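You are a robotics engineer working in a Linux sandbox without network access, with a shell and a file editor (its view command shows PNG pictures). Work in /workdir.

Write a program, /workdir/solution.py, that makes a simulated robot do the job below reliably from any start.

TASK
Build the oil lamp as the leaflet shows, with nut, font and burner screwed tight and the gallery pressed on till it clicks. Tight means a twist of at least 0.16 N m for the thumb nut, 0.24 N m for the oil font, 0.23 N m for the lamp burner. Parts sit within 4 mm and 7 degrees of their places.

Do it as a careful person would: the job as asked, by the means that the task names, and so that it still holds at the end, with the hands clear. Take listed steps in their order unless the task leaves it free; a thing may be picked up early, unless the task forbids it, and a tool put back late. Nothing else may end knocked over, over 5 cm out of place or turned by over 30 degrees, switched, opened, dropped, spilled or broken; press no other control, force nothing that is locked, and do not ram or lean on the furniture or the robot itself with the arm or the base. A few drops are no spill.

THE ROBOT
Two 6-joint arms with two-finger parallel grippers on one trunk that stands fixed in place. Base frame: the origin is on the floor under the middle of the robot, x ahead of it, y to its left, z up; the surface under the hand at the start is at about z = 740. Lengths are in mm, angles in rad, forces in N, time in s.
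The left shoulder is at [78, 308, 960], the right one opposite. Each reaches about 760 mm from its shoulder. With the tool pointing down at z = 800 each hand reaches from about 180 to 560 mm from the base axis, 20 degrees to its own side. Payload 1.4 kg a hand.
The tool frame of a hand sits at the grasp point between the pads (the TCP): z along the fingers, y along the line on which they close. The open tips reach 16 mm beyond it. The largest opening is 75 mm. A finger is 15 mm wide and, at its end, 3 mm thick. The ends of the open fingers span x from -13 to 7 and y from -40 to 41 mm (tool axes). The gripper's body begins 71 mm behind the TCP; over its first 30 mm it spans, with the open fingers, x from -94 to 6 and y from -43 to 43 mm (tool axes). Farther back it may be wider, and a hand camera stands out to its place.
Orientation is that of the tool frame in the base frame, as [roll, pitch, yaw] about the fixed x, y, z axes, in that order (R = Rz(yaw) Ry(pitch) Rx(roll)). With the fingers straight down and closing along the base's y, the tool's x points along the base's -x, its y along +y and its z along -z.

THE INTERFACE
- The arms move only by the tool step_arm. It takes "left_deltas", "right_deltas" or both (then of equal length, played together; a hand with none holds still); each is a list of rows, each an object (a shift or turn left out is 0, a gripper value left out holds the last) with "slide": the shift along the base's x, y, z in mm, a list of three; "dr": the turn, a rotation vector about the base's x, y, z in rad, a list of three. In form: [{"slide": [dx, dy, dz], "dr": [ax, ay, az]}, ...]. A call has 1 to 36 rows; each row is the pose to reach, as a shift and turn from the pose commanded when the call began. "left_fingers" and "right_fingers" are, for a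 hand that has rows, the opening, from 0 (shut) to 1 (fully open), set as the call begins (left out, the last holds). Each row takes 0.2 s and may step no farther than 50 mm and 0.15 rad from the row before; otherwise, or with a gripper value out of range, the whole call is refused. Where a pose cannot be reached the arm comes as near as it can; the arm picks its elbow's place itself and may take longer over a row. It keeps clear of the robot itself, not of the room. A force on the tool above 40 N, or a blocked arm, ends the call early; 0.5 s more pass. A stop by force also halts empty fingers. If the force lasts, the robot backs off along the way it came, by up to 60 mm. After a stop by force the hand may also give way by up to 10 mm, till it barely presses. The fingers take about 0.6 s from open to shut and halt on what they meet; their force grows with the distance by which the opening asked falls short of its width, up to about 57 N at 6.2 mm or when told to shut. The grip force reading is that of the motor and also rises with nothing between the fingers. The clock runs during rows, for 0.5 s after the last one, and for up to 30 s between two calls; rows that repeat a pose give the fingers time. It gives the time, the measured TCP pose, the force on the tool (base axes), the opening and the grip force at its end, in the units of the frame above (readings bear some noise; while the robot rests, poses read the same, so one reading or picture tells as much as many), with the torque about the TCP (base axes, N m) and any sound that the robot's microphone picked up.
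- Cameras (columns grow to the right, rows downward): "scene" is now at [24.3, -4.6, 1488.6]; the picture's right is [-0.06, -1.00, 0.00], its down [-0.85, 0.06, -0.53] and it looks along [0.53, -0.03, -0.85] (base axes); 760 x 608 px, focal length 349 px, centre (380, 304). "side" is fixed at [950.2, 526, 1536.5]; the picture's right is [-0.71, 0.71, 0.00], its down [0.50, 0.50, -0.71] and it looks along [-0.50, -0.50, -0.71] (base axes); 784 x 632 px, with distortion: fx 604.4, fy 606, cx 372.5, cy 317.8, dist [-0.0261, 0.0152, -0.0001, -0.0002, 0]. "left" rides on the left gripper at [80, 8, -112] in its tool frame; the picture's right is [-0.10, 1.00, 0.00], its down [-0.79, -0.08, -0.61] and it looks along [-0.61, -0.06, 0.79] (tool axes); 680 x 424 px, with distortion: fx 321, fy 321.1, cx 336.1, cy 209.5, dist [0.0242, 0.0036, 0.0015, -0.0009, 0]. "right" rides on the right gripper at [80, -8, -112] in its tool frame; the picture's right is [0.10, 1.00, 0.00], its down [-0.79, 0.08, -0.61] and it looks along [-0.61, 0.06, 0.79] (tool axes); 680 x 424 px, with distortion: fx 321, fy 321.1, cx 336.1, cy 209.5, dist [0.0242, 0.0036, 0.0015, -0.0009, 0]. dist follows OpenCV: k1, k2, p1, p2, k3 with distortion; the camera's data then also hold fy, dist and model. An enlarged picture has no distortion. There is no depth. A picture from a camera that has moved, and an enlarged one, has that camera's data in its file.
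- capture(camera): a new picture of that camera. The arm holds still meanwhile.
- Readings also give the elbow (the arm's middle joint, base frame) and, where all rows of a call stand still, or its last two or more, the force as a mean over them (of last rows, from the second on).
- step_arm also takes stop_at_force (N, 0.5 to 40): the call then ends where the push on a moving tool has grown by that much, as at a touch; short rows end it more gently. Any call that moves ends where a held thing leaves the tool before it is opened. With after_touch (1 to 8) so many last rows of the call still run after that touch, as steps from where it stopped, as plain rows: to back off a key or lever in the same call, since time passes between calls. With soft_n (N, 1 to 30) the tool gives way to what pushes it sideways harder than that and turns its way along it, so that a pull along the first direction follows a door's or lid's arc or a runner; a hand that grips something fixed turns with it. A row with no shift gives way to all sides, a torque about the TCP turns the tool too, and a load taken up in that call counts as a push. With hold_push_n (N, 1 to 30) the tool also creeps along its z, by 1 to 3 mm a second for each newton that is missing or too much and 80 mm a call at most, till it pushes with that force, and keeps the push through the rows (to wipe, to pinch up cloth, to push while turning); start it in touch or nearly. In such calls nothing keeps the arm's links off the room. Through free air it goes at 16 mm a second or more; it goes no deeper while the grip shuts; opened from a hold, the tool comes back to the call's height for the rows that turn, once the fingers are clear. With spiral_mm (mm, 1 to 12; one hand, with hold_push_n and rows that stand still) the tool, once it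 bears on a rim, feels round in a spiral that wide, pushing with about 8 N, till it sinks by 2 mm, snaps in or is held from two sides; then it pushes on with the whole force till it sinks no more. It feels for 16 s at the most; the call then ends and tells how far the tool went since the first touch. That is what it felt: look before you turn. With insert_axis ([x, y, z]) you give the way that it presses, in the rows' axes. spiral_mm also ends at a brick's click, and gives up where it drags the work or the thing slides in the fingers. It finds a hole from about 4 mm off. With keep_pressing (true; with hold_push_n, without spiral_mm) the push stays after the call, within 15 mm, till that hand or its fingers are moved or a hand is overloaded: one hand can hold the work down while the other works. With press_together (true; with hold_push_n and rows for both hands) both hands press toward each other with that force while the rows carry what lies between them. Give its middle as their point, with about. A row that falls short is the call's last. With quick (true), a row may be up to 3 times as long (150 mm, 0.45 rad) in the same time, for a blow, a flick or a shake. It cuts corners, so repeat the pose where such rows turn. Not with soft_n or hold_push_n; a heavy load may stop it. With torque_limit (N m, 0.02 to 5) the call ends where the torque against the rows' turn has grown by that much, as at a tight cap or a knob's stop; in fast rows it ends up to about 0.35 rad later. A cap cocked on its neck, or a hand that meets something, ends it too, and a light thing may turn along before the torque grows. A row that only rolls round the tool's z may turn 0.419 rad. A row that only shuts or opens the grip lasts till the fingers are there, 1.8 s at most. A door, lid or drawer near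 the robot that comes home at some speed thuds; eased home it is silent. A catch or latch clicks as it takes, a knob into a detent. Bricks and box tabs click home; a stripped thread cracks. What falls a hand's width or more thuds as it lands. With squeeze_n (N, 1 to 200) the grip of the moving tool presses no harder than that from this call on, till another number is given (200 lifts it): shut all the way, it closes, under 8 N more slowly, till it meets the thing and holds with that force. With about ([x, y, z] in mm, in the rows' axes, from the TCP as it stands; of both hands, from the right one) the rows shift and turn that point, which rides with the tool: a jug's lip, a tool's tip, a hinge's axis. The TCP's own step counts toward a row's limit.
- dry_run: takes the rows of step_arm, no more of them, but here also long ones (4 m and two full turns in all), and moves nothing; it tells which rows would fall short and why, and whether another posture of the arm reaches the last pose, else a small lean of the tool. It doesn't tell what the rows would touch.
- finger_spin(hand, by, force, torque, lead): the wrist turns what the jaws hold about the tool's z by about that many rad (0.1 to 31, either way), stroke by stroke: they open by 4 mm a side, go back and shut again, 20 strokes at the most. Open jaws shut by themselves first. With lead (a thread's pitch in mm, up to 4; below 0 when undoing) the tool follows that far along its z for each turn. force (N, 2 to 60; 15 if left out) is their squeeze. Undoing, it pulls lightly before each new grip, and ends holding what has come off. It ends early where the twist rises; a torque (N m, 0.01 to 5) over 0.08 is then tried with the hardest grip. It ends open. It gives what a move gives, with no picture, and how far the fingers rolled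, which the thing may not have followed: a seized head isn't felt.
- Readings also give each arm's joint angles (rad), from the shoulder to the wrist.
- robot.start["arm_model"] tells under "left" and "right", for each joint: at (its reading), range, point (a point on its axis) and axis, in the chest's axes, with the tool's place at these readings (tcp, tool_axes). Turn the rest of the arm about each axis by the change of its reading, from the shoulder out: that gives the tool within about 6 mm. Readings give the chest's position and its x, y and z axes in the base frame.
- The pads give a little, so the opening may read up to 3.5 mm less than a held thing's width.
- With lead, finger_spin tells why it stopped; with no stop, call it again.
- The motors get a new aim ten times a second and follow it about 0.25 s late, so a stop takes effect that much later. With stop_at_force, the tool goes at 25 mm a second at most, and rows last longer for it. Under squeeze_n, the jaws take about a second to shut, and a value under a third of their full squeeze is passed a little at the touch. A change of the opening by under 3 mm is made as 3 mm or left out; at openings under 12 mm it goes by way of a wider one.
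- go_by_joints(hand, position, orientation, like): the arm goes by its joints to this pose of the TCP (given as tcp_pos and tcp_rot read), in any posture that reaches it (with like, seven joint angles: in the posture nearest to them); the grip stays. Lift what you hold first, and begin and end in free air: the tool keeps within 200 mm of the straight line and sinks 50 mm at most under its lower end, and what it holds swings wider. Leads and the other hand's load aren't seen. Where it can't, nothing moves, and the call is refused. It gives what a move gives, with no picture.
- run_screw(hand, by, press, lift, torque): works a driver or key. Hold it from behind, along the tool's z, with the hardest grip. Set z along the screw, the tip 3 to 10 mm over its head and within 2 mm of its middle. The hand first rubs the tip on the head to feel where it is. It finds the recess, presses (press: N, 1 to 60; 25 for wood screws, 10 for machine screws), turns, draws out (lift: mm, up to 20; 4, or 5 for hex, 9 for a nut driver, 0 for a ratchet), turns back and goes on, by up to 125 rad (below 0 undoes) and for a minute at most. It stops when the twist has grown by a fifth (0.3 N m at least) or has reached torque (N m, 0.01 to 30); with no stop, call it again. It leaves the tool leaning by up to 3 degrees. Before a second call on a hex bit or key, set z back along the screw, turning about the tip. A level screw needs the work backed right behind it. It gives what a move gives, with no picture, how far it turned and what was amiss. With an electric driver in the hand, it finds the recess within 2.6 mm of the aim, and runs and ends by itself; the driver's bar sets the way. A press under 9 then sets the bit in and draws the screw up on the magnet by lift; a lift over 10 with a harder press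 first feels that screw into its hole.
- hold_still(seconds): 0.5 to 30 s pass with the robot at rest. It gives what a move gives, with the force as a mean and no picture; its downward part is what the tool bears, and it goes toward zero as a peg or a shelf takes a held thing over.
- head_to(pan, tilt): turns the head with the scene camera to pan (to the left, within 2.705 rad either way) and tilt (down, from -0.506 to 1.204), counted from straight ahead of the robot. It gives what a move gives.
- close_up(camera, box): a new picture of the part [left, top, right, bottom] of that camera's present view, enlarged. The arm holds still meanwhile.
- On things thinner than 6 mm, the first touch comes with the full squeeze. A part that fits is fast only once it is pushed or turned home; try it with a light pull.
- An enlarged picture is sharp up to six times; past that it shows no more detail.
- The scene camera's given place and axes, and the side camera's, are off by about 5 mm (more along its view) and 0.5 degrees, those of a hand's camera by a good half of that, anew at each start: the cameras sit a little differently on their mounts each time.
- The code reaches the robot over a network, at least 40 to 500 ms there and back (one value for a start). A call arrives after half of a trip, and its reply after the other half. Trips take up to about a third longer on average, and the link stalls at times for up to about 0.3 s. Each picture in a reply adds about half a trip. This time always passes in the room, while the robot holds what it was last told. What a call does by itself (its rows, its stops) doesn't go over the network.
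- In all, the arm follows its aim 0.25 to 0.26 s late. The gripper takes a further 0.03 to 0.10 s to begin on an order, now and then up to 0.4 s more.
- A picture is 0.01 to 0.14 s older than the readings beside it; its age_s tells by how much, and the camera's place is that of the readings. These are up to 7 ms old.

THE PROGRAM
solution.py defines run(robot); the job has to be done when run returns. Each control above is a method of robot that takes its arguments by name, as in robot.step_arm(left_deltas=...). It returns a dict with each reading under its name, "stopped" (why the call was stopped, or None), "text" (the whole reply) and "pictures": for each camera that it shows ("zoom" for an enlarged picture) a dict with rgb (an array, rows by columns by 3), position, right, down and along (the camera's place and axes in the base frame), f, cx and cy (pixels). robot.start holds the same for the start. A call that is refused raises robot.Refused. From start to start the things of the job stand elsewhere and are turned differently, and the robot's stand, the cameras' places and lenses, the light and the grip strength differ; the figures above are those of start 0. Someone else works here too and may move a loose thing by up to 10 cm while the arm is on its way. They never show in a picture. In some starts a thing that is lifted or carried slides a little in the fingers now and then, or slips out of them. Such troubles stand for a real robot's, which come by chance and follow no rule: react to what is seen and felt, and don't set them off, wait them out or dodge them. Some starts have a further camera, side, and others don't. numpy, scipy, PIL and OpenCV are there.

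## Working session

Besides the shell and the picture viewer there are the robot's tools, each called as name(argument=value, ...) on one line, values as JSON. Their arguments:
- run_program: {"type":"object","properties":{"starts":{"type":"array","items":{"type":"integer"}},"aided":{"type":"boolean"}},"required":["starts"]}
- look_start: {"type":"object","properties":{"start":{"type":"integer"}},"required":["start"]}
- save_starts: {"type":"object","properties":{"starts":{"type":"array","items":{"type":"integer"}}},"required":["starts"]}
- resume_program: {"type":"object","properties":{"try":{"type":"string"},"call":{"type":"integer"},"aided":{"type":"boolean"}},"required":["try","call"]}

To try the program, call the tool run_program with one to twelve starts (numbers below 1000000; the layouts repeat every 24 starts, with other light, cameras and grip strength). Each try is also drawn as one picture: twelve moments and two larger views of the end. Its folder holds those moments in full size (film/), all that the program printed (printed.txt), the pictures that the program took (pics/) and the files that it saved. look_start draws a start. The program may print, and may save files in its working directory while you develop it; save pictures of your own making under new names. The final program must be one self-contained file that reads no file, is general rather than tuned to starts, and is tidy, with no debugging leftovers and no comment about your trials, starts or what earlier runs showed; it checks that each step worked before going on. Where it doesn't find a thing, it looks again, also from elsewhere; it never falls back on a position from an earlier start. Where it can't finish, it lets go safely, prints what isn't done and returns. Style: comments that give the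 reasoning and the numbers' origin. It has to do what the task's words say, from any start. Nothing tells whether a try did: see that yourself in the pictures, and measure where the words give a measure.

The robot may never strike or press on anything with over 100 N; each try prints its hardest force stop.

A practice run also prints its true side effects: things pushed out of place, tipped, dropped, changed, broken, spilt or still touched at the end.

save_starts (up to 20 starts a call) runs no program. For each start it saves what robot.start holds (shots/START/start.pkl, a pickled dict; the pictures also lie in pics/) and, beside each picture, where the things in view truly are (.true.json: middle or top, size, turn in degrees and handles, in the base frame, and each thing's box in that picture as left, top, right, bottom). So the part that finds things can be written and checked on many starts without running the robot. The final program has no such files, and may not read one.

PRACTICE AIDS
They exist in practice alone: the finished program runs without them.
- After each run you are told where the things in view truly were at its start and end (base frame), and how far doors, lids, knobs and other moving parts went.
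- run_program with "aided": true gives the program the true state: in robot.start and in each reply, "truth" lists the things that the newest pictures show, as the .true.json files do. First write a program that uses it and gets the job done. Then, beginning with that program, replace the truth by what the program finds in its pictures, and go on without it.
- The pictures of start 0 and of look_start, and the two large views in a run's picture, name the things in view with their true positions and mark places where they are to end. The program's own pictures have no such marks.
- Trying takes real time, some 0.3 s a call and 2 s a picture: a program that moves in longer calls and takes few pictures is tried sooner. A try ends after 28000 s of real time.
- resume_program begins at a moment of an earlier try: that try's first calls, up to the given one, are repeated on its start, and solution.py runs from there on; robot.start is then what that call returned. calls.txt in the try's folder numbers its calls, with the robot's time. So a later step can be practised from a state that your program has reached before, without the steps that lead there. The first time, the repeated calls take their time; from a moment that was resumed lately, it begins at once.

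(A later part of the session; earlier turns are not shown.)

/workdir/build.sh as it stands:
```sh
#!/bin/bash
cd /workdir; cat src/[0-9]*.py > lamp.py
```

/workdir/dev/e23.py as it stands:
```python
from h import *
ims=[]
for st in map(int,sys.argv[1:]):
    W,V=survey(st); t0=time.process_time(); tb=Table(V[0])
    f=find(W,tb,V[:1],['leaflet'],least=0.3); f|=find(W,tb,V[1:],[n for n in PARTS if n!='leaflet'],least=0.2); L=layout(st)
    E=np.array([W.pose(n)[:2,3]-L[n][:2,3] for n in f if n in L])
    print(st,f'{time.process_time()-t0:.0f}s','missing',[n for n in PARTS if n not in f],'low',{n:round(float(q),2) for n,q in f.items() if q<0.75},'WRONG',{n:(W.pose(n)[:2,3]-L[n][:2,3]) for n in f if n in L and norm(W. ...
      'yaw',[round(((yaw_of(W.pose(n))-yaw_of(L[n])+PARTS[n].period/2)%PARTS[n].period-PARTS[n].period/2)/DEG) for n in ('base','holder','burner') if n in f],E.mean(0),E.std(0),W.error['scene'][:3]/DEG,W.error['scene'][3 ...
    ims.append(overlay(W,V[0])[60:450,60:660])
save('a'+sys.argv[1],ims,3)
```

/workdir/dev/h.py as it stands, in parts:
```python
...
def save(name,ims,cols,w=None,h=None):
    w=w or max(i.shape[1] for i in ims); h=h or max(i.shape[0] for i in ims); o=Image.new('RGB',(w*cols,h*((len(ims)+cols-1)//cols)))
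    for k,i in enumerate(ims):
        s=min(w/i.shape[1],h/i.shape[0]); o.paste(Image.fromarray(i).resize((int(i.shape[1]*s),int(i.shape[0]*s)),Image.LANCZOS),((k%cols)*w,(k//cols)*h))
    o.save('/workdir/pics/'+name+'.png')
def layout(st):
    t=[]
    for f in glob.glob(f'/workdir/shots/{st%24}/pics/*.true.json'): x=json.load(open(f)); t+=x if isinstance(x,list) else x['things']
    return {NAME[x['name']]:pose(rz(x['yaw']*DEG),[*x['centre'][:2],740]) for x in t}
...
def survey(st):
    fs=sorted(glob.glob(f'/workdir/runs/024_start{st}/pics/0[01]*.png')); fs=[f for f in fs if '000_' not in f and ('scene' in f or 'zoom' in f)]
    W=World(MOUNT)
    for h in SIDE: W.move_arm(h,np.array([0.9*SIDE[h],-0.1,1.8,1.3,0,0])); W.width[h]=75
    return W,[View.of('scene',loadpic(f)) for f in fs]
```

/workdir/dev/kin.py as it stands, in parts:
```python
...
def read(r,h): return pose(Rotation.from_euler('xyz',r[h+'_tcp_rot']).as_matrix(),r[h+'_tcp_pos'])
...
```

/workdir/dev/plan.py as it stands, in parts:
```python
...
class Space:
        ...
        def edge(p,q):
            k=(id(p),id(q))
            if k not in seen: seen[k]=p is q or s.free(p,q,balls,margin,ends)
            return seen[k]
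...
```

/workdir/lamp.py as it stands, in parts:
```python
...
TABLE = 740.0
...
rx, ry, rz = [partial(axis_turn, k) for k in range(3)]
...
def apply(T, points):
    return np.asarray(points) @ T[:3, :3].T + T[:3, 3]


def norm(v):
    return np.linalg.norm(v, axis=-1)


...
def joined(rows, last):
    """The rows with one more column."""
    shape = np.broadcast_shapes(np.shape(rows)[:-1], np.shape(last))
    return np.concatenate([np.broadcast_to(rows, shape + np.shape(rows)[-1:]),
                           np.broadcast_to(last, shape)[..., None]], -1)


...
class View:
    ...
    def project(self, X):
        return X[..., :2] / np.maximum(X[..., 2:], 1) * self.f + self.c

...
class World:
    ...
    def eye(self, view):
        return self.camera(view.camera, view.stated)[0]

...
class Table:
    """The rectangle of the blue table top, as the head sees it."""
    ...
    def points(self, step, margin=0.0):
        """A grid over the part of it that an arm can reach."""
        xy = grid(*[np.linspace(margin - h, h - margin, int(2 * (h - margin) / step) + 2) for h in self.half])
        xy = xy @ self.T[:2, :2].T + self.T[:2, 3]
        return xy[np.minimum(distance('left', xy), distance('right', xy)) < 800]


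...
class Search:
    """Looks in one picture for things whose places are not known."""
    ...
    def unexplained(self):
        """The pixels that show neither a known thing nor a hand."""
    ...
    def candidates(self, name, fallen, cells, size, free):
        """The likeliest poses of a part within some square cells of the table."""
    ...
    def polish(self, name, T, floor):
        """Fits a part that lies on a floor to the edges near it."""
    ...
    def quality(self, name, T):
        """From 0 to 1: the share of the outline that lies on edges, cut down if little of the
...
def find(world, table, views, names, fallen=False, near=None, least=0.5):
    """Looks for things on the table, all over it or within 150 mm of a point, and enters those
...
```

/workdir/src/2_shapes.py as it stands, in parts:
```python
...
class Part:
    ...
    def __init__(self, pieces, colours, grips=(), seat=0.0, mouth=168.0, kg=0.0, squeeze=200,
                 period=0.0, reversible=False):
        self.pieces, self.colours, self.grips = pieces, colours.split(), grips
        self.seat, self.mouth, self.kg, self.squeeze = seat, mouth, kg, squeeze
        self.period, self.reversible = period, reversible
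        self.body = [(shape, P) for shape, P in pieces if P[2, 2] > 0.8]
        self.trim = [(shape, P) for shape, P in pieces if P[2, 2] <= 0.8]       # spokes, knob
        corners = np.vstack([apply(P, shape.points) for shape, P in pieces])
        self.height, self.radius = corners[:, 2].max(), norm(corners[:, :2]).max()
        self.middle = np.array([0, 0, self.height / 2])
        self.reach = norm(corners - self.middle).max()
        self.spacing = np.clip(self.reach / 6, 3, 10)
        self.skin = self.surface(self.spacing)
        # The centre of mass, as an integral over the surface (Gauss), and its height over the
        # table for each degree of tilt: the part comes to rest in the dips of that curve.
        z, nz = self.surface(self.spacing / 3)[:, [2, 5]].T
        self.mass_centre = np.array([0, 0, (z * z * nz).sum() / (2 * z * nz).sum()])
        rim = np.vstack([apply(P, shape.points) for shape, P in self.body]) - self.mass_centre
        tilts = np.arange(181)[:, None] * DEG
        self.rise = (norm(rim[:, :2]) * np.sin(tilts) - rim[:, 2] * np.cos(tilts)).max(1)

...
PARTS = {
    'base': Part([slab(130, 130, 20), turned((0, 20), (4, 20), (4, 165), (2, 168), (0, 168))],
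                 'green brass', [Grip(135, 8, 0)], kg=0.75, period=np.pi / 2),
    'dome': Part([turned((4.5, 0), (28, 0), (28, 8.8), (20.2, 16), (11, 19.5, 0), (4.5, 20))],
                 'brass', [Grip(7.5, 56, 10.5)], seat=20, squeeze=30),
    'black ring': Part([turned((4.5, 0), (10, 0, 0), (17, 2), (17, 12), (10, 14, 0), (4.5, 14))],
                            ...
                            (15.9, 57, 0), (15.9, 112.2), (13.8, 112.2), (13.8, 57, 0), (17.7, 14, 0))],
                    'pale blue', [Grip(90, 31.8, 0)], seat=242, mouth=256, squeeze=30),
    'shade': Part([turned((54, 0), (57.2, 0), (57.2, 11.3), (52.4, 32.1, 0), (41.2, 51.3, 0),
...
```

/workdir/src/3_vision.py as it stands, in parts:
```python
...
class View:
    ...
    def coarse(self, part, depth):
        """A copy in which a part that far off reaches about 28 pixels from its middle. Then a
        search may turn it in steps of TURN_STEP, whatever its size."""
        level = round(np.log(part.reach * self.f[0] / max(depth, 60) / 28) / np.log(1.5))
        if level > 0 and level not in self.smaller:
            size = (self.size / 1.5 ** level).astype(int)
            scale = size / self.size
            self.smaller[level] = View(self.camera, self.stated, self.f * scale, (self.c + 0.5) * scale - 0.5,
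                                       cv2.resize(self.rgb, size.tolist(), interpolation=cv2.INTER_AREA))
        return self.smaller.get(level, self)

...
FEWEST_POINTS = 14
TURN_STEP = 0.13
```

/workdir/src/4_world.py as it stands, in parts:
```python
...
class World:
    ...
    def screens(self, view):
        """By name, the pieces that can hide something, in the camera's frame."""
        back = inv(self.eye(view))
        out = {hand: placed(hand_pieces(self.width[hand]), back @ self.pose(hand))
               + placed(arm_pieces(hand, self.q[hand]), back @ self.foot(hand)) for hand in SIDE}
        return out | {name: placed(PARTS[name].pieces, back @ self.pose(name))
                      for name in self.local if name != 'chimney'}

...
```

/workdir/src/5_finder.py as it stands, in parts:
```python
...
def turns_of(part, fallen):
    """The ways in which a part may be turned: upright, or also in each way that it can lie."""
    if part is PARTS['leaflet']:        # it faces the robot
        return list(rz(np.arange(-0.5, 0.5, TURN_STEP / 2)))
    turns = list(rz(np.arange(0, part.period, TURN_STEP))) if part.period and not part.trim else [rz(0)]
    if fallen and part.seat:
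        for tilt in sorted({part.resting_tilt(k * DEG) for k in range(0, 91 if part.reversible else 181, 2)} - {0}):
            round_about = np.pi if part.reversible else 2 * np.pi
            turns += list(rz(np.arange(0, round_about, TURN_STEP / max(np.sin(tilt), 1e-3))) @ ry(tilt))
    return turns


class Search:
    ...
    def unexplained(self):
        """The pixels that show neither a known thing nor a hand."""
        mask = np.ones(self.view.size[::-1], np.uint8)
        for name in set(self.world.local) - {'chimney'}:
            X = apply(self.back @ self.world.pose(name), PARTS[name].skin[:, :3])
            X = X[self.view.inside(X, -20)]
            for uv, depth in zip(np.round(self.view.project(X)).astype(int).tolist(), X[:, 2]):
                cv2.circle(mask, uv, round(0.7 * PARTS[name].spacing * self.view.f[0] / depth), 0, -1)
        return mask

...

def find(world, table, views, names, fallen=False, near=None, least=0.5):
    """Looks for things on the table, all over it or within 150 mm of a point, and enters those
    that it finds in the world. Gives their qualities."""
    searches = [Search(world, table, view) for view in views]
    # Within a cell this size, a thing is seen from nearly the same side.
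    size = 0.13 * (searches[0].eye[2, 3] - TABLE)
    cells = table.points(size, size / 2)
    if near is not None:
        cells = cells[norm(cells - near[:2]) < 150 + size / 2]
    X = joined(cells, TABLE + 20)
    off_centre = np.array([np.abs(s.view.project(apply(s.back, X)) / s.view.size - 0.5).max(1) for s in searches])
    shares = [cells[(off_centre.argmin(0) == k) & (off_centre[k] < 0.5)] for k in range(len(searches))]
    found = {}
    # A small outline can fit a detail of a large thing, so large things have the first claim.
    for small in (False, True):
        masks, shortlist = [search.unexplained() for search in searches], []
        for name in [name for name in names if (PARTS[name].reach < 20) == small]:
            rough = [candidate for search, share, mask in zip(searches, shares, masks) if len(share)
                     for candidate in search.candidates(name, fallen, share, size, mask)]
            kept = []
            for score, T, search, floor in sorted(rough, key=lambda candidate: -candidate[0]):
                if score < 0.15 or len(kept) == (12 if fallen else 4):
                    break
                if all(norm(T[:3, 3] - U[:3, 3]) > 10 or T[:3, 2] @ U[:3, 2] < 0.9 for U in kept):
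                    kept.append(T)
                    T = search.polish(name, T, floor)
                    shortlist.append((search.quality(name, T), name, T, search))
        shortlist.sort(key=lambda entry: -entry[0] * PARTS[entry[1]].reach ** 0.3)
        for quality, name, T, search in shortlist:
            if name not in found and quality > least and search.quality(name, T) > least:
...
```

```bash
cd /workdir && cat dev/job.py dev/act.py
```

```text
from act import *
TILTS=np.arange(0,66,4)*DEG
def opening(name): return min(75,2*GRIP[name][1]+16)
def best_side(S,name,T,tilt,heights,balls,spread=1.6):
    h0=heading(S.h,T[:3,3]); best=(-99,0,0)
    for d in sorted(np.arange(-spread,spread+.01,0.2),key=abs):
        if 6-2*abs(d)<best[0]: break
        Gp=grasp(name,T,h0+d,tilt); g=S.room([up(z)@Gp for z in heights],balls)
        if g>0.5: best=max(best,(min(g,6)-2*abs(d),h0+d,g))
    return best
def seat(G,name): return G.W.frame('base')[0]@up(SEAT[name])
def lamp_top(G,name):
    i=ORDER.index(name); return max([168]+[SEAT[n]+PARTS[n][0][0].height for n in ORDER[:i] if n!='holder'])
def plan_fit(G,name,arms=SIDE):
    W=G.W; T=W.frame(name)[0]; L=seat(G,name); rise=lamp_top(G,name)-SEAT[name]+12; options=[]
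    for h in arms:
        S=G.space(h); balls=hand_balls(h,opening(name))
        for tilt in TILTS:
            a=best_side(S,name,T,tilt,(0,45,20),balls)
            if a[0]<-50: continue
            for drop in (range(0,80,6) if name in ORDER[:4] else [0]):
                b=best_side(S,name,up(drop)@L,tilt,(0,rise-drop,(rise-drop)/2),balls,0.8)
                if b[0]>-50: options.append((a[0]+b[0]-0.04*drop-0.1*abs(tilt/DEG-26),h,tilt,a[1],b[1],drop,a[2],b[2])); break
    return max(options) if options else None
def err(G,name):
    t=G.truth.get(name); T=G.W.frame(name)[0]; hh=max(sh.height for sh,P in PARTS[name])
    return None if t is None else (np.round(apply(T,np.array([0,0,hh/2]))-t['centre'],1),round(np.degrees(np.arccos(min(1,T[2,2]))),1),t['tilt'])
def pick(G,h,name,az,tilt):
    W=G.W; aim=lambda:grasp(name,W.frame(name)[0],az,tilt); z,r,deep,force=GRIP[name]; tip=np.array([1,0,deep])
    G.travel(h,up(45)@aim(),fingers=opening(name),squeeze_n=200); a=G.look(h,tag='pre '+name)
    G.glide(h,up(10)@aim()); b=G.look(h,W.frame(name)[0][:3,3]+[0,0,z],60,tag='near '+name)
    e=G.settle(h,aim(),tip,0.8)
    G.send(h,[G.cmd[h]]*3,fingers=0,squeeze_n=force); w=G.r[h+'_grip_width']
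    T=W.frame(name)[0]; Hd=W.tool(h)[0]; off=apply(inv(Hd),apply(T,np.array([0,0,z]))); T=shift(-off[1]*Hd[:3,1])@T
    W.put(name,T,[.05,.05,0.03*(name in('base','holder','burner')),1.5,1.5,1.5],h); before=W.things[name].T
    G.glide(h,up(35)@W.tool(h)[0]); c=G.look(h,W.tool(h)[0][:3,3],60,tag='held '+name); d=twist(W.things[name].T,before)
    print(f'pick {name} {h} tilt {tilt/DEG:.0f} sup {a.get(name,0):.2f} {b.get(name,0):.2f} {c.get(name,0):.2f} e {e} w {w} {G.r[h+"_grip_width"]} F {G.r[h+"_grasp_force"]} moved {d[:3]/DEG} {d[3:]}')
def carry_pose(G,h,name,T,az):
    """tool pose that puts the held thing at T with the hand leaning toward az"""
    H=T@inv(G.W.things[name].T); now=np.arctan2(-H[0,1],H[1,1]); return T@pose(rz(az-now),0)@inv(T)@H
def offset(G,name):
    X=inv(G.W.frame('base')[0])@G.W.frame(name)[0]; return np.round(X[:3,3],1),np.round(X[:2,2]/DEG,1)
def fit_on(G,h,name,az,drop):
    W=G.W; top=lamp_top(G,name); at=lambda z:carry_pose(G,h,name,W.frame('base')[0]@up(z),az); foot=lambda:W.things[name].T[:3,3]
    G.travel(h,at(top+14)); G.look(h,tag='over '+name)
    G.glide(h,at(top+3)); a=G.look(h,apply(W.frame('base')[0],np.array([0,0,top-20])),80,tag='align '+name)
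    e=G.settle(h,at(top+1),foot()); print(' aligned',e,{k:round(v,2) for k,v in a.items()},'sig',W.sigma(name,'base')[3:])
    for z in (top-6,top-16):
        G.glide(h,at(z),v=3); print(' ',z,*offset(G,name),G.r[h+'_force'])
    W.loosen(name,[.05,.05,0,1,1,2]); W.loosen('base',[.005,.005,.005,1,1,.3]); G.look(h,tag='in '+name); print('  seen',*offset(G,name))
    G.glide(h,at(SEAT[name]+drop+1),v=8); print('  low',*offset(G,name),G.r[h+'_force'])
    W.loosen(name,[.05,.05,0,1,1,2]); W.loosen('base',[.005,.005,.005,1,1,.3]); G.look(h,tag='low '+name); print('  seen',*offset(G,name))
    G.send(h,[G.cmd[h]]*2,fingers=opening(name),squeeze_n=200); print('  ',[l for l in G.r['text'].split('\n') if 'sound' in l.lower()])
    W.put(name,seat(G,name),[.02,.02,0,.4,.4,1],'base')
    G.glide(h,at_clear(G,h,top),v=25); a=G.look(h,tag='done '+name); print('  done',*offset(G,name),round(a.get(name,0),2),err(G,name),err(G,'base'))
def at_clear(G,h,top):
    T=G.W.tool(h)[0]; return shift(-45*T[:3,2]+[0,0,10])@T

def extra(G): return [l for l in G.r['text'].split('\n') if not l.startswith(('left_','right_','time','chest','head','left joints','right joints'))]
def enter(G,h,name,az,top,depth=5):
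    W=G.W; at=lambda z:carry_pose(G,h,name,W.frame('base')[0]@up(z),az); foot=lambda:W.things[name].T[:3,3]
    G.travel(h,at(top+14)); G.look(h,tag='over '+name)
    G.glide(h,at(top+5)); a=G.look(h,apply(W.frame('base')[0],np.array([0,0,top-20])),80,tag='align '+name)
    e=G.settle(h,at(top+2),foot()); print(' aligned',e,'sig',W.sigma(name,'base')[3:])
    G.glide(h,at(top-depth),v=2); print('  in',*offset(G,name),G.r[h+'_force'])
    return at
def spin(G,h,angle,dz=0,step=0.13,**kw):
    L=G.W.frame('base')[0]; A=G.goal; n=int(np.ceil(abs(angle)/step)); Ts=[L@pose(rz(angle*t),[0,0,dz*t])@inv(L)@A for t in np.arange(n+1)/n]; qs=[G.W.reading_for(h,T) for T in Ts]
    G.goal=Ts[-1]; return G.send(h,[fk(h,G.aim(h,b,a)) for a,b in zip(qs,qs[1:])],**kw)

def azimuth(G,h): H=G.W.tool(h)[0]; return np.arctan2(-H[0,1],H[1,1])
def stroke_range(G,h,name,T,tilt,margin=3):
    S=G.space(h,skip=[name]); h0=heading(h,T[:3,3]); balls=hand_balls(h,opening(name)); ends=[]
    for sgn in(1,-1):
        d=0
        while d<2.2 and S.room([grasp(name,T,h0+sgn*(d+0.1),tilt)],balls,0.09)>margin: d+=0.1
        ends.append(h0+sgn*d)
    return ends
def arc(G,h,name,L,tilt,a,b,dz=0,step=0.13,**kw):
    n=int(np.ceil(abs(b-a)/step)); qs=[G.W.reading_for(h,grasp(name,L@up(dz*t),a+(b-a)*t,tilt)) for t in np.arange(n+1)/n]
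    return G.send(h,[fk(h,G.aim(h,y,x)) for x,y in zip(qs,qs[1:])],**kw)

def other(h): return 'right' if h=='left' else 'left'
def watch_pose(G,o,point,az):
    S=G.space(o); balls=hand_balls(o,75); best=[]
    for phi in np.arange(0,2*np.pi,0.2):
        for dist in(400,470):
            for el in(0.2,0.4):
                eye=point+dist*np.array([np.cos(phi)*np.cos(el),np.sin(phi)*np.cos(el),np.sin(el)])
                if eye[1]*SIDE[o]<150: continue
                for roll in(0,0.8,-0.8,1.5,-1.5):
                    Rt=lean(phi+np.pi,np.pi/2-el)@rz(roll)@ry(0.33); T=pose(Rt,eye-Rt@MOUNT[o][:3,3]); q=S.joints(T)
                    if ok(q,0.15): best.append((abs(np.sin(phi-az))-0.3*el-0.05*abs(roll)-0.1*np.abs(q-G.W.q[o]).max()-dist/2000,q))
    for _,q in sorted(best,key=lambda b:-b[0]):
        if S.room_q(q,balls)>25: return q
def lamp_point(G,z): return apply(G.W.frame('base')[0],np.array([0,0,z]))
def watch(G,o,z,az):
    G.travel(o,watch_pose(G,o,lamp_point(G,z),az),fingers=75); return G.look(o,tag='watch')
def both(G,h,name,z,tag,r=65):
    a=G.look(other(h),lamp_point(G,z),r,tag=tag+' '+name); b=G.look(h,lamp_point(G,z),r+15,tag=tag+' '+name); return np.round([a.get(name,0),b.get(name,0)],2)
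def mouth_of(name):
    return {'holder':SEAT['font']+72,'burner':SEAT['font']+72,'wick':SEAT['burner']+41.5,'gallery':SEAT['wick']+24,'spreader':SEAT['burner']+41.5,'chimney':SEAT['gallery']+22,'shade':SEAT['holder']+25.7,'crown':SEAT['shade']+76}.get(name,168)
def insert(G,h,name,az,depth=6):
    W=G.W; top=lamp_top(G,name); mouth=mouth_of(name); at=lambda z,d=(0,0):carry_pose(G,h,name,W.frame('base')[0]@shift(d[0],d[1],z),az); foot=lambda:W.things[name].T[:3,3]
    watch(G,other(h),mouth,az)
    G.travel(h,at(top+14)); G.look(h,tag='over '+name)
    if top>mouth+5:
        both(G,h,name,top,'high',90); G.settle(h,at(top+3),foot(),1.5); G.glide(h,at(mouth+5),v=8)
    else: G.glide(h,at(mouth+5))
    for k in range(2):
        s=both(G,h,name,mouth+5,'align'); e=G.settle(h,at(mouth+2),foot()); print(' aligned',s,e,'sig',W.sigma(name,'base')[3:],'tilt',offset(G,name)[1])
        G.glide(h,at(mouth-depth),v=2); o=offset(G,name)[0]; print('  in',o-[0,0,mouth],G.r[h+'_force'],*extra(G))
        W.loosen(name,[.02,.02,0,.5,.5,1]); W.loosen('base',[.003,.003,.003,.5,.5,.1]); s=both(G,h,name,mouth,'in'); o=offset(G,name); print('  seen',s,o[0]-[0,0,mouth],o[1],err(G,name))
        if o[0][2]<mouth-2 and np.hypot(*o[0][:2])<2.5+2*(name in('shade','chimney')): return at
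        G.glide(h,up(5)@W.tool(h)[0])
    raise Trouble('no entry')
def lower(G,h,name,at,z,over=3):
    G.glide(h,at(z+3),v=5); G.glide(h,at(z-over),v=2); print('  low',*offset(G,name),G.r[h+'_force'],*extra(G))
def let_go(G,h,name,z,width=None):
    W=G.W; T=W.frame(name)[0]; G.send(h,[G.cmd[h]]*2,fingers=width or opening(name),squeeze_n=200); B=W.frame('base')[0]; X=inv(B)@T
    W.put(name,B@pose(rz(np.arctan2(X[1,0],X[0,0])),[0,0,z]),[.02,.02,.05*(name in('holder','burner')),.5,.5,3],'base')
def check(G,h,name):
    z=offset(G,name)[0][2]; s=G.look(other(h),lamp_point(G,z+15),75,tag='done '+name); print('  done',name,round(s.get(name,0),2),*offset(G,name),err(G,name),G.truth.get(name,{}).get('foot_top_z'),err(G,'base'))
def screw(G,h,name,tilt,limit,squeeze=200,then=None):
    W=G.W
    for k in range(24):
        L=lambda:W.frame('base')[0]@up(offset(G,name)[0][2])
        r=arc(G,h,name,L(),tilt,a0:=azimuth(G,h),stroke_range(G,h,name,L(),tilt,-3)[1],-0.6,torque_limit=limit); t=G.truth; turned=(a0-azimuth(G,h))%(2*np.pi)
        print(k,'z',offset(G,name)[0][2],'truth',t[name]['foot_top_z'][0]-740,t[name]['yaw'],t[name]['tilt'],'base',t['base']['centre'],t['base']['yaw'],t['base']['tilt'],'M',r[h+'_ft_torque'][2],'F',r[h+'_force'],'turned',round(turned,2),'lag',round((G.log[-1]['cmd'][-1]-G.log[-1]['q'])[5]*1e3),*extra(G))
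        if r['stopped']: return
        if t[name]['tilt']>20: raise Trouble('fell')
        let_go(G,h,name,offset(G,name)[0][2],2*GRIP[name][1]+12)
        if then and then!=tilt: tilt=then; G.glide(h,grasp(name,L(),azimuth(G,h),tilt))
        hi=stroke_range(G,h,name,L(),tilt,-3)[0]; rise=0
        if name=='burner':
            T=W.frame(name)[0]; knob=np.arctan2(T[1,0],T[0,0]); rise=14
            while abs(np.cos(hi-knob))<0.7: hi-=0.1
            G.glide(h,up(rise)@W.tool(h)[0])
        arc(G,h,name,L()@up(rise),tilt,azimuth(G,h),hi)
        W.loosen('base',[.002,.002,.02,.5,.5,0]); G.look(h,tag='open')
        G.settle(h,grasp(name,L(),hi,tilt),np.array([1,0,GRIP[name][2]]),tol=1.2,tries=3); G.send(h,[G.cmd[h]]*3,fingers=0,squeeze_n=squeeze)
        W.put(name,W.frame(name)[0],[.01,.01,.02*(name=='burner'),.5,.5,.5],h)

def fix_lamp(G):
    W=G.W; B=W.frame('base')[0]; X={n:W.things[n].T for n in W.things if W.things[n].parent=='base'}
    W.put('base',pose(rz(np.arctan2(B[1,0],B[0,0])),[B[0,3],B[1,3],740]),[.001,.001,.02,2,2,.1])
    for n,T in X.items(): W.things[n].T=pose(rz(np.arctan2(T[1,0],T[0,0])),[0,0,SEAT[n]]); W.reset(n,[.005,.005,.1*(n in('holder','burner')),.3,.3,.7])
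def retreat(G,h,dz=25):
    T=G.W.tool(h)[0]; G.glide(h,shift(-25*T[:3,2])@up(dz)@T,v=20)
def simple(G,h,name,over=3,depth=6):
    G.park(other(h)); p=plan_fit(G,name,[h]); pick(G,h,name,p[3],p[2]); G.checkpoint(name+'_held')
    at=insert(G,h,name,p[4],depth); lower(G,h,name,at,SEAT[name],over); W=G.W; W.loosen(name,[.02,.02,0,.5,.5,1]); print('  seen',both(G,h,name,SEAT[name]+15,'low'),*offset(G,name)); return at
def finish(G,h,name):
    let_go(G,h,name,SEAT[name]); retreat(G,h); check(G,h,name); G.checkpoint(name)
STIFF=np.array([80,80,80,10,10,10.])
def spring(h,q,force,point):
    T,P,A=fk(h,q,True); return np.cross(A,apply(T,point)-P)@force/1000/STIFF
def resync(G,h):
    T=fk(h,G.W.q[h]); r=G.call('go_by_joints',hand=h,position=T[:3,3].tolist(),orientation=Rotation.from_matrix(T[:3,:3]).as_euler('xyz').tolist(),like=G.r[h+'_joint angles']); G.cmd[h]=T; G.bias[h]=np.zeros(6)
    print('resync',(ik(h,T)-G.W.q[h])*1e3,r['time_s'],*extra(G))
def press(G,h,az,tilt=25*DEG):
    W=G.W; name='gallery'; tip=np.array([3.5,0,17.5]); R=lean(az,tilt); at=lambda z:pose(R,apply(W.frame(name)[0],np.array([0,0,z]))-R@tip)
    G.glide(h,up(28)@W.tool(h)[0]); G.glide(h,at(34),fingers=23); both(G,h,name,SEAT[name]+20,'press'); print(' e',G.settle(h,at(28),tip,0.8),G.r[h+'_grip_width'])
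    G.glide(h,at(5),v=4); here=lambda:apply(inv(W.frame(name)[0])@W.tool(h)[0],tip); print(here(),G.r[h+'_force']); both(G,h,name,SEAT[name]+20,'press')
    q0=ik(h,G.cmd[h]); dq=spring(h,W.q[h],np.array([0,0,-1.]),tip)
    for F in range(4,41,4):
        G.send(h,[fk(h,q0+dq*(F-d)) for d in(3,2,1,0)]); print(F,here(),G.r[h+'_force'],*extra(G))
        if 'heard' in G.r['text'] or G.r['stopped']: break
    both(G,h,name,SEAT[name]+20,'press'); G.send(h,[fk(h,q0+dq*f) for f in np.linspace(F,0,8)]); G.glide(h,at(36),v=8)
from plan import *
import pickle,copy,time
class Trouble(Exception): pass
class Rig:
    def __init__(s,robot,checkpoint=None):
        if checkpoint: s.robot=robot; s.views=[]; s.log=[]; s.restore(checkpoint); return
        s.robot=robot; s.W=World(); s.cmd={h:read(robot.start,h) for h in SIDE}; s.views=[]; s.log=[]; s.calls=0; s.lens={c:{k:v for k,v in p.items() if k!='rgb'}|{'size':np.array(p['rgb'].shape[1::-1])} for c,p in robot.start['pictures'].items()}; s.truth={}
        for h in SIDE: MOUNT[h]=inv(s.cmd[h])@View(robot.start['pictures'][h]).T
        s.mount=dict(MOUNT); s.extra=[]; s.lag={h:np.full(6,3e-3) for h in SIDE}; s.bias={h:np.zeros(6) for h in SIDE}
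        s.note(robot.start); s.true(robot.start)
    def call(s,what,**kw):
        s.calls+=1; r=getattr(s.robot,what)(**kw); s.true(r)
        if 'left_tcp_pos' in r: s.note(r)
        return r
    def true(s,r):
        for t in r.get('truth',[]): s.truth[NAME.get(t['name'],t['name'])]=t
    def note(s,r):
        s.r={k:v for k,v in r.items() if k!='pictures'}
        for h in SIDE: s.W.moved(h,ik(h,read(r,h))); s.W.width[h]=r[h+'_grip_width']
    def send(s,h,Ts,fingers=None,**kw):
        for i in range(0,len(Ts),36):
            c=Ts[i:i+36]; C=s.cmd[h]; q0=s.W.q[h]
            a={h+'_deltas':[{'slide':(T[:3,3]-C[:3,3]).tolist(),'dr':logr(T[:3,:3]@C[:3,:3].T).tolist()} for T in c]}
            if fingers is not None: a[h+'_fingers']=float(np.clip(fingers/75,0,1))
            r=s.call('step_arm',**a,**kw); s.cmd[h]=c[-1]
            s.log.append(dict(h=h,n=s.calls,t=r['time_s'],before=q0,cmd=[ik(h,T) for T in [C]+c],q=s.W.q[h],F=r[h+'_force'],M=r[h+'_ft_torque'],w=r[h+'_grip_width'],g=r[h+'_grasp_force'],kw=kw,text=r['text']))
            if r['stopped'] or 'out of reach' in r['text']:
                print('STOP',s.calls,r['stopped'] or [l for l in r['text'].split('\n') if 'out of reach' in l]); s.cmd[h]=read(r,h)
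                if 'left the tool' in r['text']: raise Trouble('dropped')
                break
        return s.r
    def sweep(s,h,path,v=44,w=0.135,**kw):
        a=ik(h,s.cmd[h]); rows=[]
        for b in path:
            n=1
            while True:
                t=np.arange(n+1)/n; t=(t+3*t*t-2*t**3)/2; Ts=[fk(h,a+(b-a)*k) for k in t]
                if all(np.linalg.norm(A[:3,3]-B[:3,3])<v and np.trace(A[:3,:3]@B[:3,:3].T)>1+2*np.cos(w) for A,B in zip(Ts,Ts[1:])): break
                n+=1+n//8
            rows+=Ts[1:]; a=b
        return s.send(h,rows,**kw)
    def held(s,h): return [n for n,t in s.W.things.items() if t.parent==h]
    def balls(s,h,width=None):
        return np.vstack([load_balls(n,s.W.things[n].T) for n in s.held(h)]+[hand_balls(h,max(width or 0,s.W.width[h]))])
    def space(s,h,skip=()): return Space(s.W,h,skip,s.extra)
    def travel(s,h,goal,fingers=None,**kw):
        q=goal if goal.ndim==1 else s.W.reading_for(h,goal)
        S=s.space(h); b=s.balls(h,fingers); path=S.route(s.W.q[h],q,b) or S.route(s.W.q[h],q,b,8)
        if not path: raise Trouble('no way')
        return s.sweep(h,path,fingers=fingers,**kw)
    def aim(s,h,q,now):
        return q+s.bias[h]+s.lag[h]*np.clip((q-now)/0.0008,-1,1)
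    def glide(s,h,T,v=15,w=0.08,**kw):
        A=fk(h,s.W.q[h]); goal=s.W.reading_for(h,T,s.W.lag[h]); B=fk(h,goal); x=twist(B,A); n=max(1,int(np.ceil(max(np.linalg.norm(x[3:])/v,np.linalg.norm(x[:3])/w))))
        qs=[ik(h,between(A,B,t)) for t in np.arange(n+1)/n]
        r=s.send(h,[fk(h,s.aim(h,b,a)) for a,b in zip(qs,qs[1:])],**kw); s.log[-1]['goal']=goal; s.goal=T
        return r
    def settle(s,h,T,point=np.zeros(3),tol=0.6,tries=6):
        for k in range(tries):
            e=apply(T,point)-apply(s.W.tool(h)[0],point)
            if np.linalg.norm(e*[1,1,0.6])<tol: break
            s.glide(h,T); d=s.log[-1]['goal']-s.W.q[h]; s.bias[h]=np.clip(s.bias[h]+(0.5 if np.linalg.norm(e)<4 else 0.2)*d,-0.02,0.02)
        return apply(T,point)-apply(s.W.tool(h)[0],point)
    def cam(s,cam):
        if cam=='scene': p=s.lens[cam]; return nudge(pose(np.array([p['right'],p['down'],p['along']]).T,p['position']),s.W.head)
        return s.W.tool(cam)[0]@MOUNT[cam]@move_by(s.W.arm[cam][30:])
    def pic(s,cam,point=None,radius=None,tag=None):
        if point is None: p=s.call('capture',camera=cam)['pictures'][cam]
        else:
            L=s.lens[cam]; x=apply(inv(s.cam(cam)),np.array(point,float)); size=L['size']
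            u=x[:2]/x[2]*L['f']+[L['cx'],L['cy']]; half=size*np.clip(radius*L['f']/x[2]/size[1],1/12,1/2); u=np.clip(u,half,size-half)
            p=s.call('close_up',camera=cam,box=np.r_[u-half,u+half].tolist())['pictures']['zoom']
        v=view_of(s.W,p,cam); s.views.append(dict(cam=cam,n=s.calls,pic=p,W=light(s.W),tag=tag,truth=dict(s.truth))); return v
    def look(s,cam,point=None,radius=None,names=None,tag=None,**kw):
        v=s.pic(cam,point,radius,tag); r=s.W.observe(v,names,**kw); s.views[-1]['after']=light(s.W); s.views[-1]['sup']=r; return r
    def park(s,h,free=True):
        q=np.array([0.9*SIDE[h],-0.1,1.8,1.3,0,0]); s.travel(h,q) if free else s.sweep(h,[q])
    def dump(s):
        for v in s.views: v['pic']={k:x for k,x in v['pic'].items() if k!='rgb'}
        pickle.dump((s.views,s.log,s.mount),open('views.pkl','wb'))
    def checkpoint(s,name):
        d={k:v for k,v in s.__dict__.items() if k not in('robot','views','log')}; d['W']=light(s.W,float); pickle.dump(d,open(f'cp_{name}.pkl','wb')); print(f'[{name} call {s.calls} t {s.r["time_s"]:.0f}]')
    def restore(s,path):
        s.__dict__.update(pickle.load(open(path,'rb'))); heavy(s.W); MOUNT.update(s.mount)
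    def aided_start(s):
        for h in SIDE: s.park(h,False)
        s.pic('scene')
        for n,T in truth({'truth':s.truth.values()}).items(): s.W.put(n,T,[0,0,0.01*(n=='base'),.3,.3,0])
    def calibrate(s,h,count=8):
        rng=np.random.default_rng(2); n=0; P=np.array([s.W.frame(k)[0][:3,3] for k in s.W.things])
        while n<count:
            p=np.array([rng.uniform(280,560),SIDE[h]*rng.uniform(-20,430)+40,rng.uniform(955,1030)])
            T=pose(lean(heading(h,p),rng.uniform(-0.1,0.6))@rx(rng.uniform(-.4,.4))@rz(rng.uniform(-1.9,1.9)),p); q=ik(h,T)
            if not ok(q,0.08): continue
            x=apply(inv(T@MOUNT[h]),P)
            if ((np.abs(x[:,0])<0.95*x[:,2])&(x[:,1]>-0.6*x[:,2])&(x[:,1]<-0.05*x[:,2])).sum()<3: continue
            q0=ik(h,s.cmd[h])
            if min(fk(h,q0+(q-q0)*t)[2,3] for t in np.linspace(0,1,10))<945: continue
            s.sweep(h,[q]); s.look(h,tag='cal'); n+=1
def light(W,kind=np.float32):
    c=copy.copy(W); c.P=W.P.astype(kind); c.things={n:copy.copy(t) for n,t in W.things.items()}
    for t in c.things.values(): t.pieces=None
    for k in('arm','q','lag','width','at'): setattr(c,k,copy.deepcopy(getattr(W,k)))
    return c
def heavy(W):
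    W.P=W.P.astype(float)
    for n,t in W.things.items(): t.pieces=PARTS[n]
    return W
def loadrun(path):
    import glob; from PIL import Image
    V,log,mount=pickle.load(open(path+'/views.pkl','rb')); MOUNT.update(mount); files=[f for f in sorted(glob.glob(path+'/pics/*.png'),key=lambda f:int(f.split('/')[-1].split('_')[0])) if not f.split('/')[-1].startswith('000')]
    files=files[len(files)-len(V):]
    for v,f in zip(V,files): v['file']=f
    return V,log
def openview(v):
    from PIL import Image
    for k in('W','after'):
        if k in v: heavy(v[k])
    w=View(v['pic']|{'rgb':np.array(Image.open(v['file']).convert('RGB'))}); w.name=v['cam']; return w
```

View /workdir/start0/pics/000_scene.png

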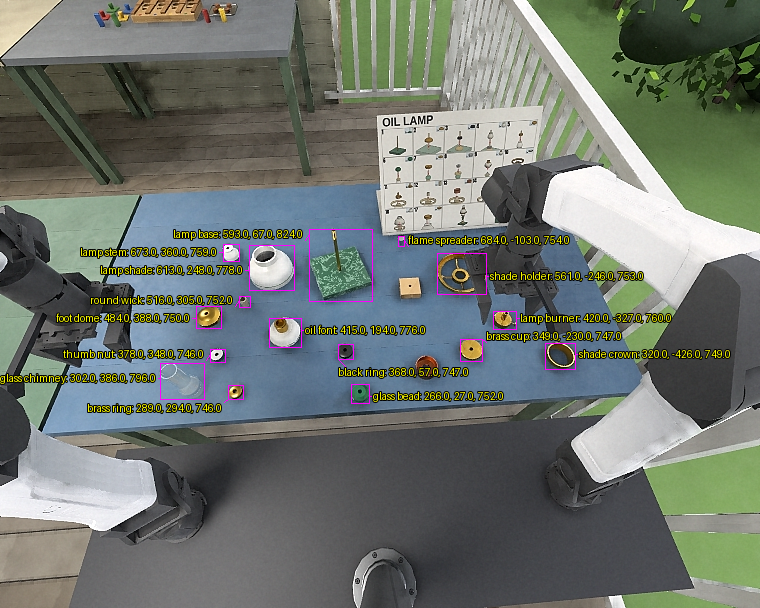

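```bash
cd /workdir && ./build.sh && ls runs pics && cd dev && (python e23.py 27 29 > /tmp/a.txt & python e23.py 33 35 > /tmp/b.txt; wait; cat /tmp/a.txt /tmp/b.txt)
```

```text
pics:
a.png
a24.png
a30.png
a34.png
leaf0.png
parts.png
sc0.png
sc1.png
sc2.png

runs:
002_start0
003_start0
004_start0
005_start0
005_start4
006_start0
006_start1
006_start11
006_start7
007_start1
007_start5
007_start6
008_start1
008_start5
009_start5
009_start6
009_start7
010_start5
011_start5
012_start5
013_start5
014_start5
015_start5
016_start5
017_start5
018_start5
019_start5
020_start5
021_start5
022_start5
023_start5
024_start24
024_start25
024_start26
024_start27
024_start28
024_start29
024_start30
024_start31
024_start32
024_start33
024_start34
024_start35
27 8s missing [] low {'base': 0.72, 'chimney': 0.26} WRONG {'chimney': array([-153.21, -610.21])} yaw [0, 0, 2] [-11.14 -40.75] [ 36.71 147.05] [ 0.54  0.16 -0.08] [-2.98 -5.45  5.08]
29 8s missing [] low {'base': 0.73, 'chimney': 0.37} WRONG {'chimney': array([ -26.54, -463.11])} yaw [0, 0, 1] [ -0.9  -30.56] [  6.85 111.7 ] [ 0.27 -0.15 -0.03] [-3.52 -3.42  0.88]
33 8s missing [] low {'chimney': 0.38} WRONG {'chimney': array([  64.46, -337.82])} yaw [0, 0, 1] [  1.04 -20.64] [16.42 81.92] [ 0.25 -0.48 -0.05] [-8.75 -4.01  2.34]
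35 8s missing [] low {'chimney': 0.44} WRONG {'chimney': array([ -34.84, -186.56])} yaw [1, 0, 0] [-2.23 -7.68] [ 8.73 46.22] [0.06 0.23 0.  ] [-0.45 -2.27  2.71]
```

```bash
cd /workdir/dev && cat > e26.py <<'EOF'
from h import *
import lamp
ims=[]
for st in map(int,sys.argv[1:]):
    W,V=survey(st); tb=Table(V[0]); L=layout(st)
    find(W,tb,V[:1],['leaflet'],least=0.3)
    S=[Search(W,tb,v) for v in V[1:]]
    size=0.13*(S[0].eye[2,3]-TABLE); cells=tb.points(size,size/2); X=joined(cells,TABLE+20)
    oc=np.array([np.abs(s.view.project(apply(s.back,X))/s.view.size-0.5).max(1) for s in S])
    sh=[cells[(oc.argmin(0)==k)&(oc[k]<0.5)] for k in range(len(S))]
    r=[c for s,h in zip(S,sh) if len(h) for c in s.candidates('chimney',False,h,size,s.unexplained())]
    r.sort(key=lambda c:-c[0])
    print(st,[(round(float(c[0]),2),int(norm(c[1][:2,3]-L['chimney'][:2,3]))) for c in r[:14]])
    for c in r:
        if norm(c[1][:2,3]-L['chimney'][:2,3])<25:
            T=c[2].polish('chimney',c[1],TABLE); print('  true rank',[i for i,x in enumerate(r) if x is c],c[0],c[2].quality('chimney',T))
    k=oc[:,norm(cells-L['chimney'][:2,3]).argmin()].argmin(); s=S[k]; uv=s.view.project(apply(s.back@L['chimney'],[0,0,56])).astype(int)
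    ims.append(np.ascontiguousarray(s.view.rgb[max(0,uv[1]-130):uv[1]+130,max(0,uv[0]-130):uv[0]+130]))
save('a',ims,4)
EOF
python e26.py 27 29 33 35
```

```text
27 [(0.35, 461), (0.34, 460), (0.33, 551), (0.3, 866), (0.3, 628), (0.3, 6), (0.29, 112), (0.29, 238), (0.29, 113), (0.28, 190), (0.27, 629), (0.27, 189), (0.27, 230), (0.27, 528)]
  true rank [5] 0.30022007 0.8228571428571428
29 [(0.39, 522), (0.37, 463), (0.35, 615), (0.34, 284), (0.33, 158), (0.33, 1078), (0.33, 284), (0.32, 465), (0.32, 542), (0.32, 903), (0.31, 687), (0.3, 463), (0.3, 996), (0.29, 344)]
  true rank [15] 0.28449473 0.8910256410256411
  true rank [21] 0.27347806 0.8782051282051282
  true rank [34] 0.21230307 0.8589743589743589
33 [(0.37, 156), (0.37, 343), (0.36, 344), (0.36, 436), (0.35, 788), (0.33, 341), (0.3, 556), (0.3, 557), (0.3, 557), (0.29, 251), (0.29, 654), (0.28, 155), (0.28, 555), (0.27, 659)]
  true rank [31] 0.19332607 0.8445945945945946
  true rank [42] 0.16772474 0.8378378378378378
35 [(0.37, 187), (0.37, 80), (0.34, 77), (0.34, 172), (0.34, 671), (0.33, 230), (0.32, 282), (0.32, 70), (0.31, 357), (0.31, 231), (0.31, 53), (0.3, 269), (0.3, 194), (0.29, 208)]
  true rank [32] 0.21550465 0.8
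```

View /workdir/pics/a.png

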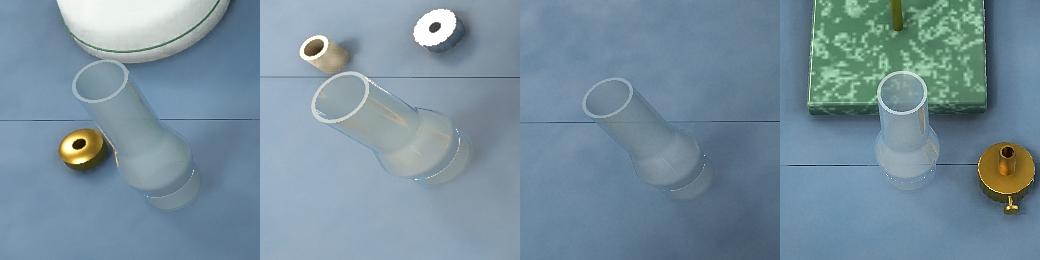

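```bash
cd /workdir && python - <<'EOF'
import re
p='src/3_vision.py'; s=open(p).read()
s=s.replace('''        """A copy in which a part that far off reaches about 28 pixels from its middle. Then a
        search may turn it in steps of TURN_STEP, whatever its size."""
        level = round(np.log(part.reach * self.f[0] / max(depth, 60) / 28) / np.log(1.5))''','''        """A copy so small that a search may turn a part that far off in steps of its turn_step:
        its ends then move by 3.6 pixels, about the width of an edge."""
        level = round(np.log(part.reach * part.turn_step * self.f[0] / max(depth, 60) / 3.6) / np.log(1.5))''')
s=s.replace("TURN_STEP = 0.13\n","")
open(p,'w').write(s)
p='src/2_shapes.py'; s=open(p).read()
s=s.replace('''period=0.0, reversible=False):''','''period=0.0, reversible=False, glass=False):''')
s=s.replace('''        self.period, self.reversible = period, reversible
''','''        self.period, self.reversible, self.glass = period, reversible, glass
        self.turn_step = 0.07 if glass else 0.13        # faint edges need a finer search
''')
s=s.replace("seat=242, mouth=256, squeeze=30)","seat=242, mouth=256, squeeze=30, glass=True)")
open(p,'w').write(s)
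p='src/4_world.py'; s=open(p).read()
s=s.replace("for name in self.local if name != 'chimney'}","for name in self.local if not PARTS[name].glass}")
open(p,'w').write(s)
p='src/5_finder.py'; s=open(p).read()
s=s.replace('''    if part is PARTS['leaflet']:        # it faces the robot
        return list(rz(np.arange(-0.5, 0.5, TURN_STEP / 2)))
    turns = list(rz(np.arange(0, part.period, TURN_STEP)))''','''    step = part.turn_step
    if part is PARTS['leaflet']:        # it faces the robot
        return list(rz(np.arange(-0.5, 0.5, step / 2)))
    turns = list(rz(np.arange(0, part.period, step)))''')
s=s.replace("TURN_STEP / max","step / max")
s=s.replace("for name in set(self.world.local) - {'chimney'}:","for name in [name for name in self.world.local if not PARTS[name].glass]:")
s=s.replace('''    # A small outline can fit a detail of a large thing, so large things have the first claim.
    for small in (False, True):''','''    # A small or faint outline can fit a detail of a large thing, so those have the first claim.
    for slight in (False, True):''')
s=s.replace("if (PARTS[name].reach < 20) == small]","if slight == (PARTS[name].reach < 20 or PARTS[name].glass)]")
open(p,'w').write(s)
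EOF
./build.sh; cd dev; (python e23.py 24 25 26 27 28 29 > /tmp/a.txt & python e23.py 30 31 32 33 34 35 > /tmp/b.txt; wait; cat /tmp/a.txt /tmp/b.txt)
```

```text
24 9s missing [] low {} WRONG {} yaw [0, 1, 4] [-6.78  3.33] [2.9  2.43] [ 0.19 -0.21  0.  ] [-4.96 -3.35  2.79]
25 8s missing [] low {} WRONG {} yaw [-1, 0, 0] [-3.99 -2.71] [1.46 2.09] [ 0.05 -0.33 -0.01] [-6.2  -2.88  4.64]
26 8s missing [] low {} WRONG {} yaw [1, 0, 3] [-2.55  7.35] [1.79 2.49] [-0.46 -0.5   0.05] [-7.25 -0.32  4.1 ]
27 7s missing [] low {'base': 0.72} WRONG {} yaw [0, 0, 2] [-1.77 -2.77] [1.42 2.04] [ 0.56  0.17 -0.08] [-3.05 -5.98  5.24]
28 8s missing [] low {'base': 0.74} WRONG {} yaw [0, 0, 1] [-2.03  3.16] [2.45 2.03] [0.09 0.35 0.06] [ 0.95 -1.57 -2.04]
29 8s missing [] low {'base': 0.73} WRONG {} yaw [0, 0, 1] [ 0.86 -1.67] [1.75 2.12] [ 0.27 -0.18 -0.02] [-3.76 -3.56  0.52]
30 9s missing [] low {} WRONG {} yaw [0, -1, 14] [ 1.57 -1.48] [2.23 1.74] [ 0.76  0.08 -0.07] [-2.28 -5.96 -3.71]
31 8s missing [] low {} WRONG {} yaw [0, -1, -4] [-9.29  1.03] [1.31 2.33] [-0.51 -0.27  0.06] [-6.59 -0.66  6.82]
32 8s missing [] low {'base': 0.63} WRONG {} yaw [0, 0, -4] [-4.23 -1.73] [1.21 2.64] [ 0.12 -0.3   0.03] [-5.47 -2.56 -4.25]
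33 8s missing [] low {'base': 0.73} WRONG {} yaw [0, 0, 1] [-3.46  0.59] [1.24 2.24] [ 0.26 -0.41 -0.04] [-8.02 -4.41  3.12]
34 7s missing [] low {} WRONG {} yaw [-1, 0, 2] [ 2.7  -0.07] [2.86 2.09] [0.04 0.1  0.04] [-1.77 -3.   -0.39]
35 8s missing [] low {'chimney': 0.44} WRONG {'chimney': array([ -34.81, -186.51])} yaw [1, 0, 0] [-2.22 -7.69] [ 8.73 46.21] [0.06 0.23 0.  ] [-0.47 -2.26  2.69]
```

```bash
cd /workdir && python - <<'EOF'
p='src/5_finder.py'; s=open(p).read()
old=s[s.index("    # A small or faint outline can fit"):s.index("            rough = [candidate")]
new='''    # A small or faint outline can fit a detail of a large thing, so those have the first claim.
    # The last round tries many more places for what is still missing.
    large = [name for name in names if PARTS[name].reach > 20 and not PARTS[name].glass]
    for wanted, tries in ((large, 4), (names, 4), (names, 15)):
        masks, shortlist = [search.unexplained() for search in searches], []
        for name in [name for name in wanted if name not in found]:
'''
s=s.replace(old,new)
s=s.replace("len(kept) == (12 if fallen else 4)","len(kept) == tries * (3 if fallen else 1)")
s=s.replace("if score < 0.15 or","if score < 0.1 or")
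s=s.replace("near=None, least=0.5)","near=None, least=0.55)")
open(p,'w').write(s)
p='dev/e23.py'; s=open(p).read()
s=s.replace(",least=0.2)",")")
open(p,'w').write(s)
EOF
./build.sh; cd dev; (python e23.py 24 25 26 27 28 29 > /tmp/a.txt & python e23.py 30 31 32 33 34 35 > /tmp/b.txt; wait; cat /tmp/a.txt /tmp/b.txt)
```

```text
24 8s missing [] low {} WRONG {} yaw [0, 1, 4] [-6.78  3.33] [2.9  2.43] [ 0.19 -0.21  0.  ] [-4.96 -3.35  2.79]
25 8s missing [] low {} WRONG {} yaw [-1, 0, 0] [-3.99 -2.71] [1.46 2.09] [ 0.05 -0.33 -0.01] [-6.2  -2.88  4.64]
26 8s missing [] low {} WRONG {} yaw [1, 0, 3] [-2.55  7.35] [1.79 2.49] [-0.46 -0.5   0.05] [-7.25 -0.32  4.1 ]
27 8s missing [] low {'base': 0.72} WRONG {} yaw [0, 0, 2] [-1.77 -2.77] [1.42 2.04] [ 0.56  0.17 -0.08] [-3.05 -5.98  5.24]
28 8s missing [] low {'base': 0.74} WRONG {} yaw [0, 0, 1] [-2.03  3.16] [2.45 2.03] [0.09 0.35 0.06] [ 0.95 -1.57 -2.04]
29 8s missing [] low {'base': 0.73} WRONG {} yaw [0, 0, 1] [ 0.86 -1.67] [1.75 2.12] [ 0.27 -0.18 -0.02] [-3.76 -3.56  0.52]
30 8s missing [] low {} WRONG {} yaw [0, -1, 14] [ 1.57 -1.48] [2.23 1.74] [ 0.76  0.08 -0.07] [-2.28 -5.96 -3.71]
31 8s missing [] low {} WRONG {} yaw [0, -1, -4] [-9.29  1.03] [1.31 2.33] [-0.51 -0.27  0.06] [-6.59 -0.66  6.82]
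32 9s missing [] low {'base': 0.63} WRONG {} yaw [0, 0, -4] [-4.23 -1.73] [1.21 2.64] [ 0.12 -0.3   0.03] [-5.47 -2.56 -4.25]
33 8s missing [] low {'base': 0.73} WRONG {} yaw [0, 0, 1] [-3.46  0.59] [1.24 2.24] [ 0.26 -0.41 -0.04] [-8.02 -4.41  3.12]
34 8s missing [] low {} WRONG {} yaw [-1, 0, 2] [ 2.7  -0.07] [2.86 2.09] [0.04 0.1  0.04] [-1.77 -3.   -0.39]
35 9s missing ['chimney'] low {} WRONG {} yaw [1, 0, 0] [0.02 4.23] [2.38 1.93] [0.07 0.21 0.  ] [-0.74 -2.4   2.47]
```

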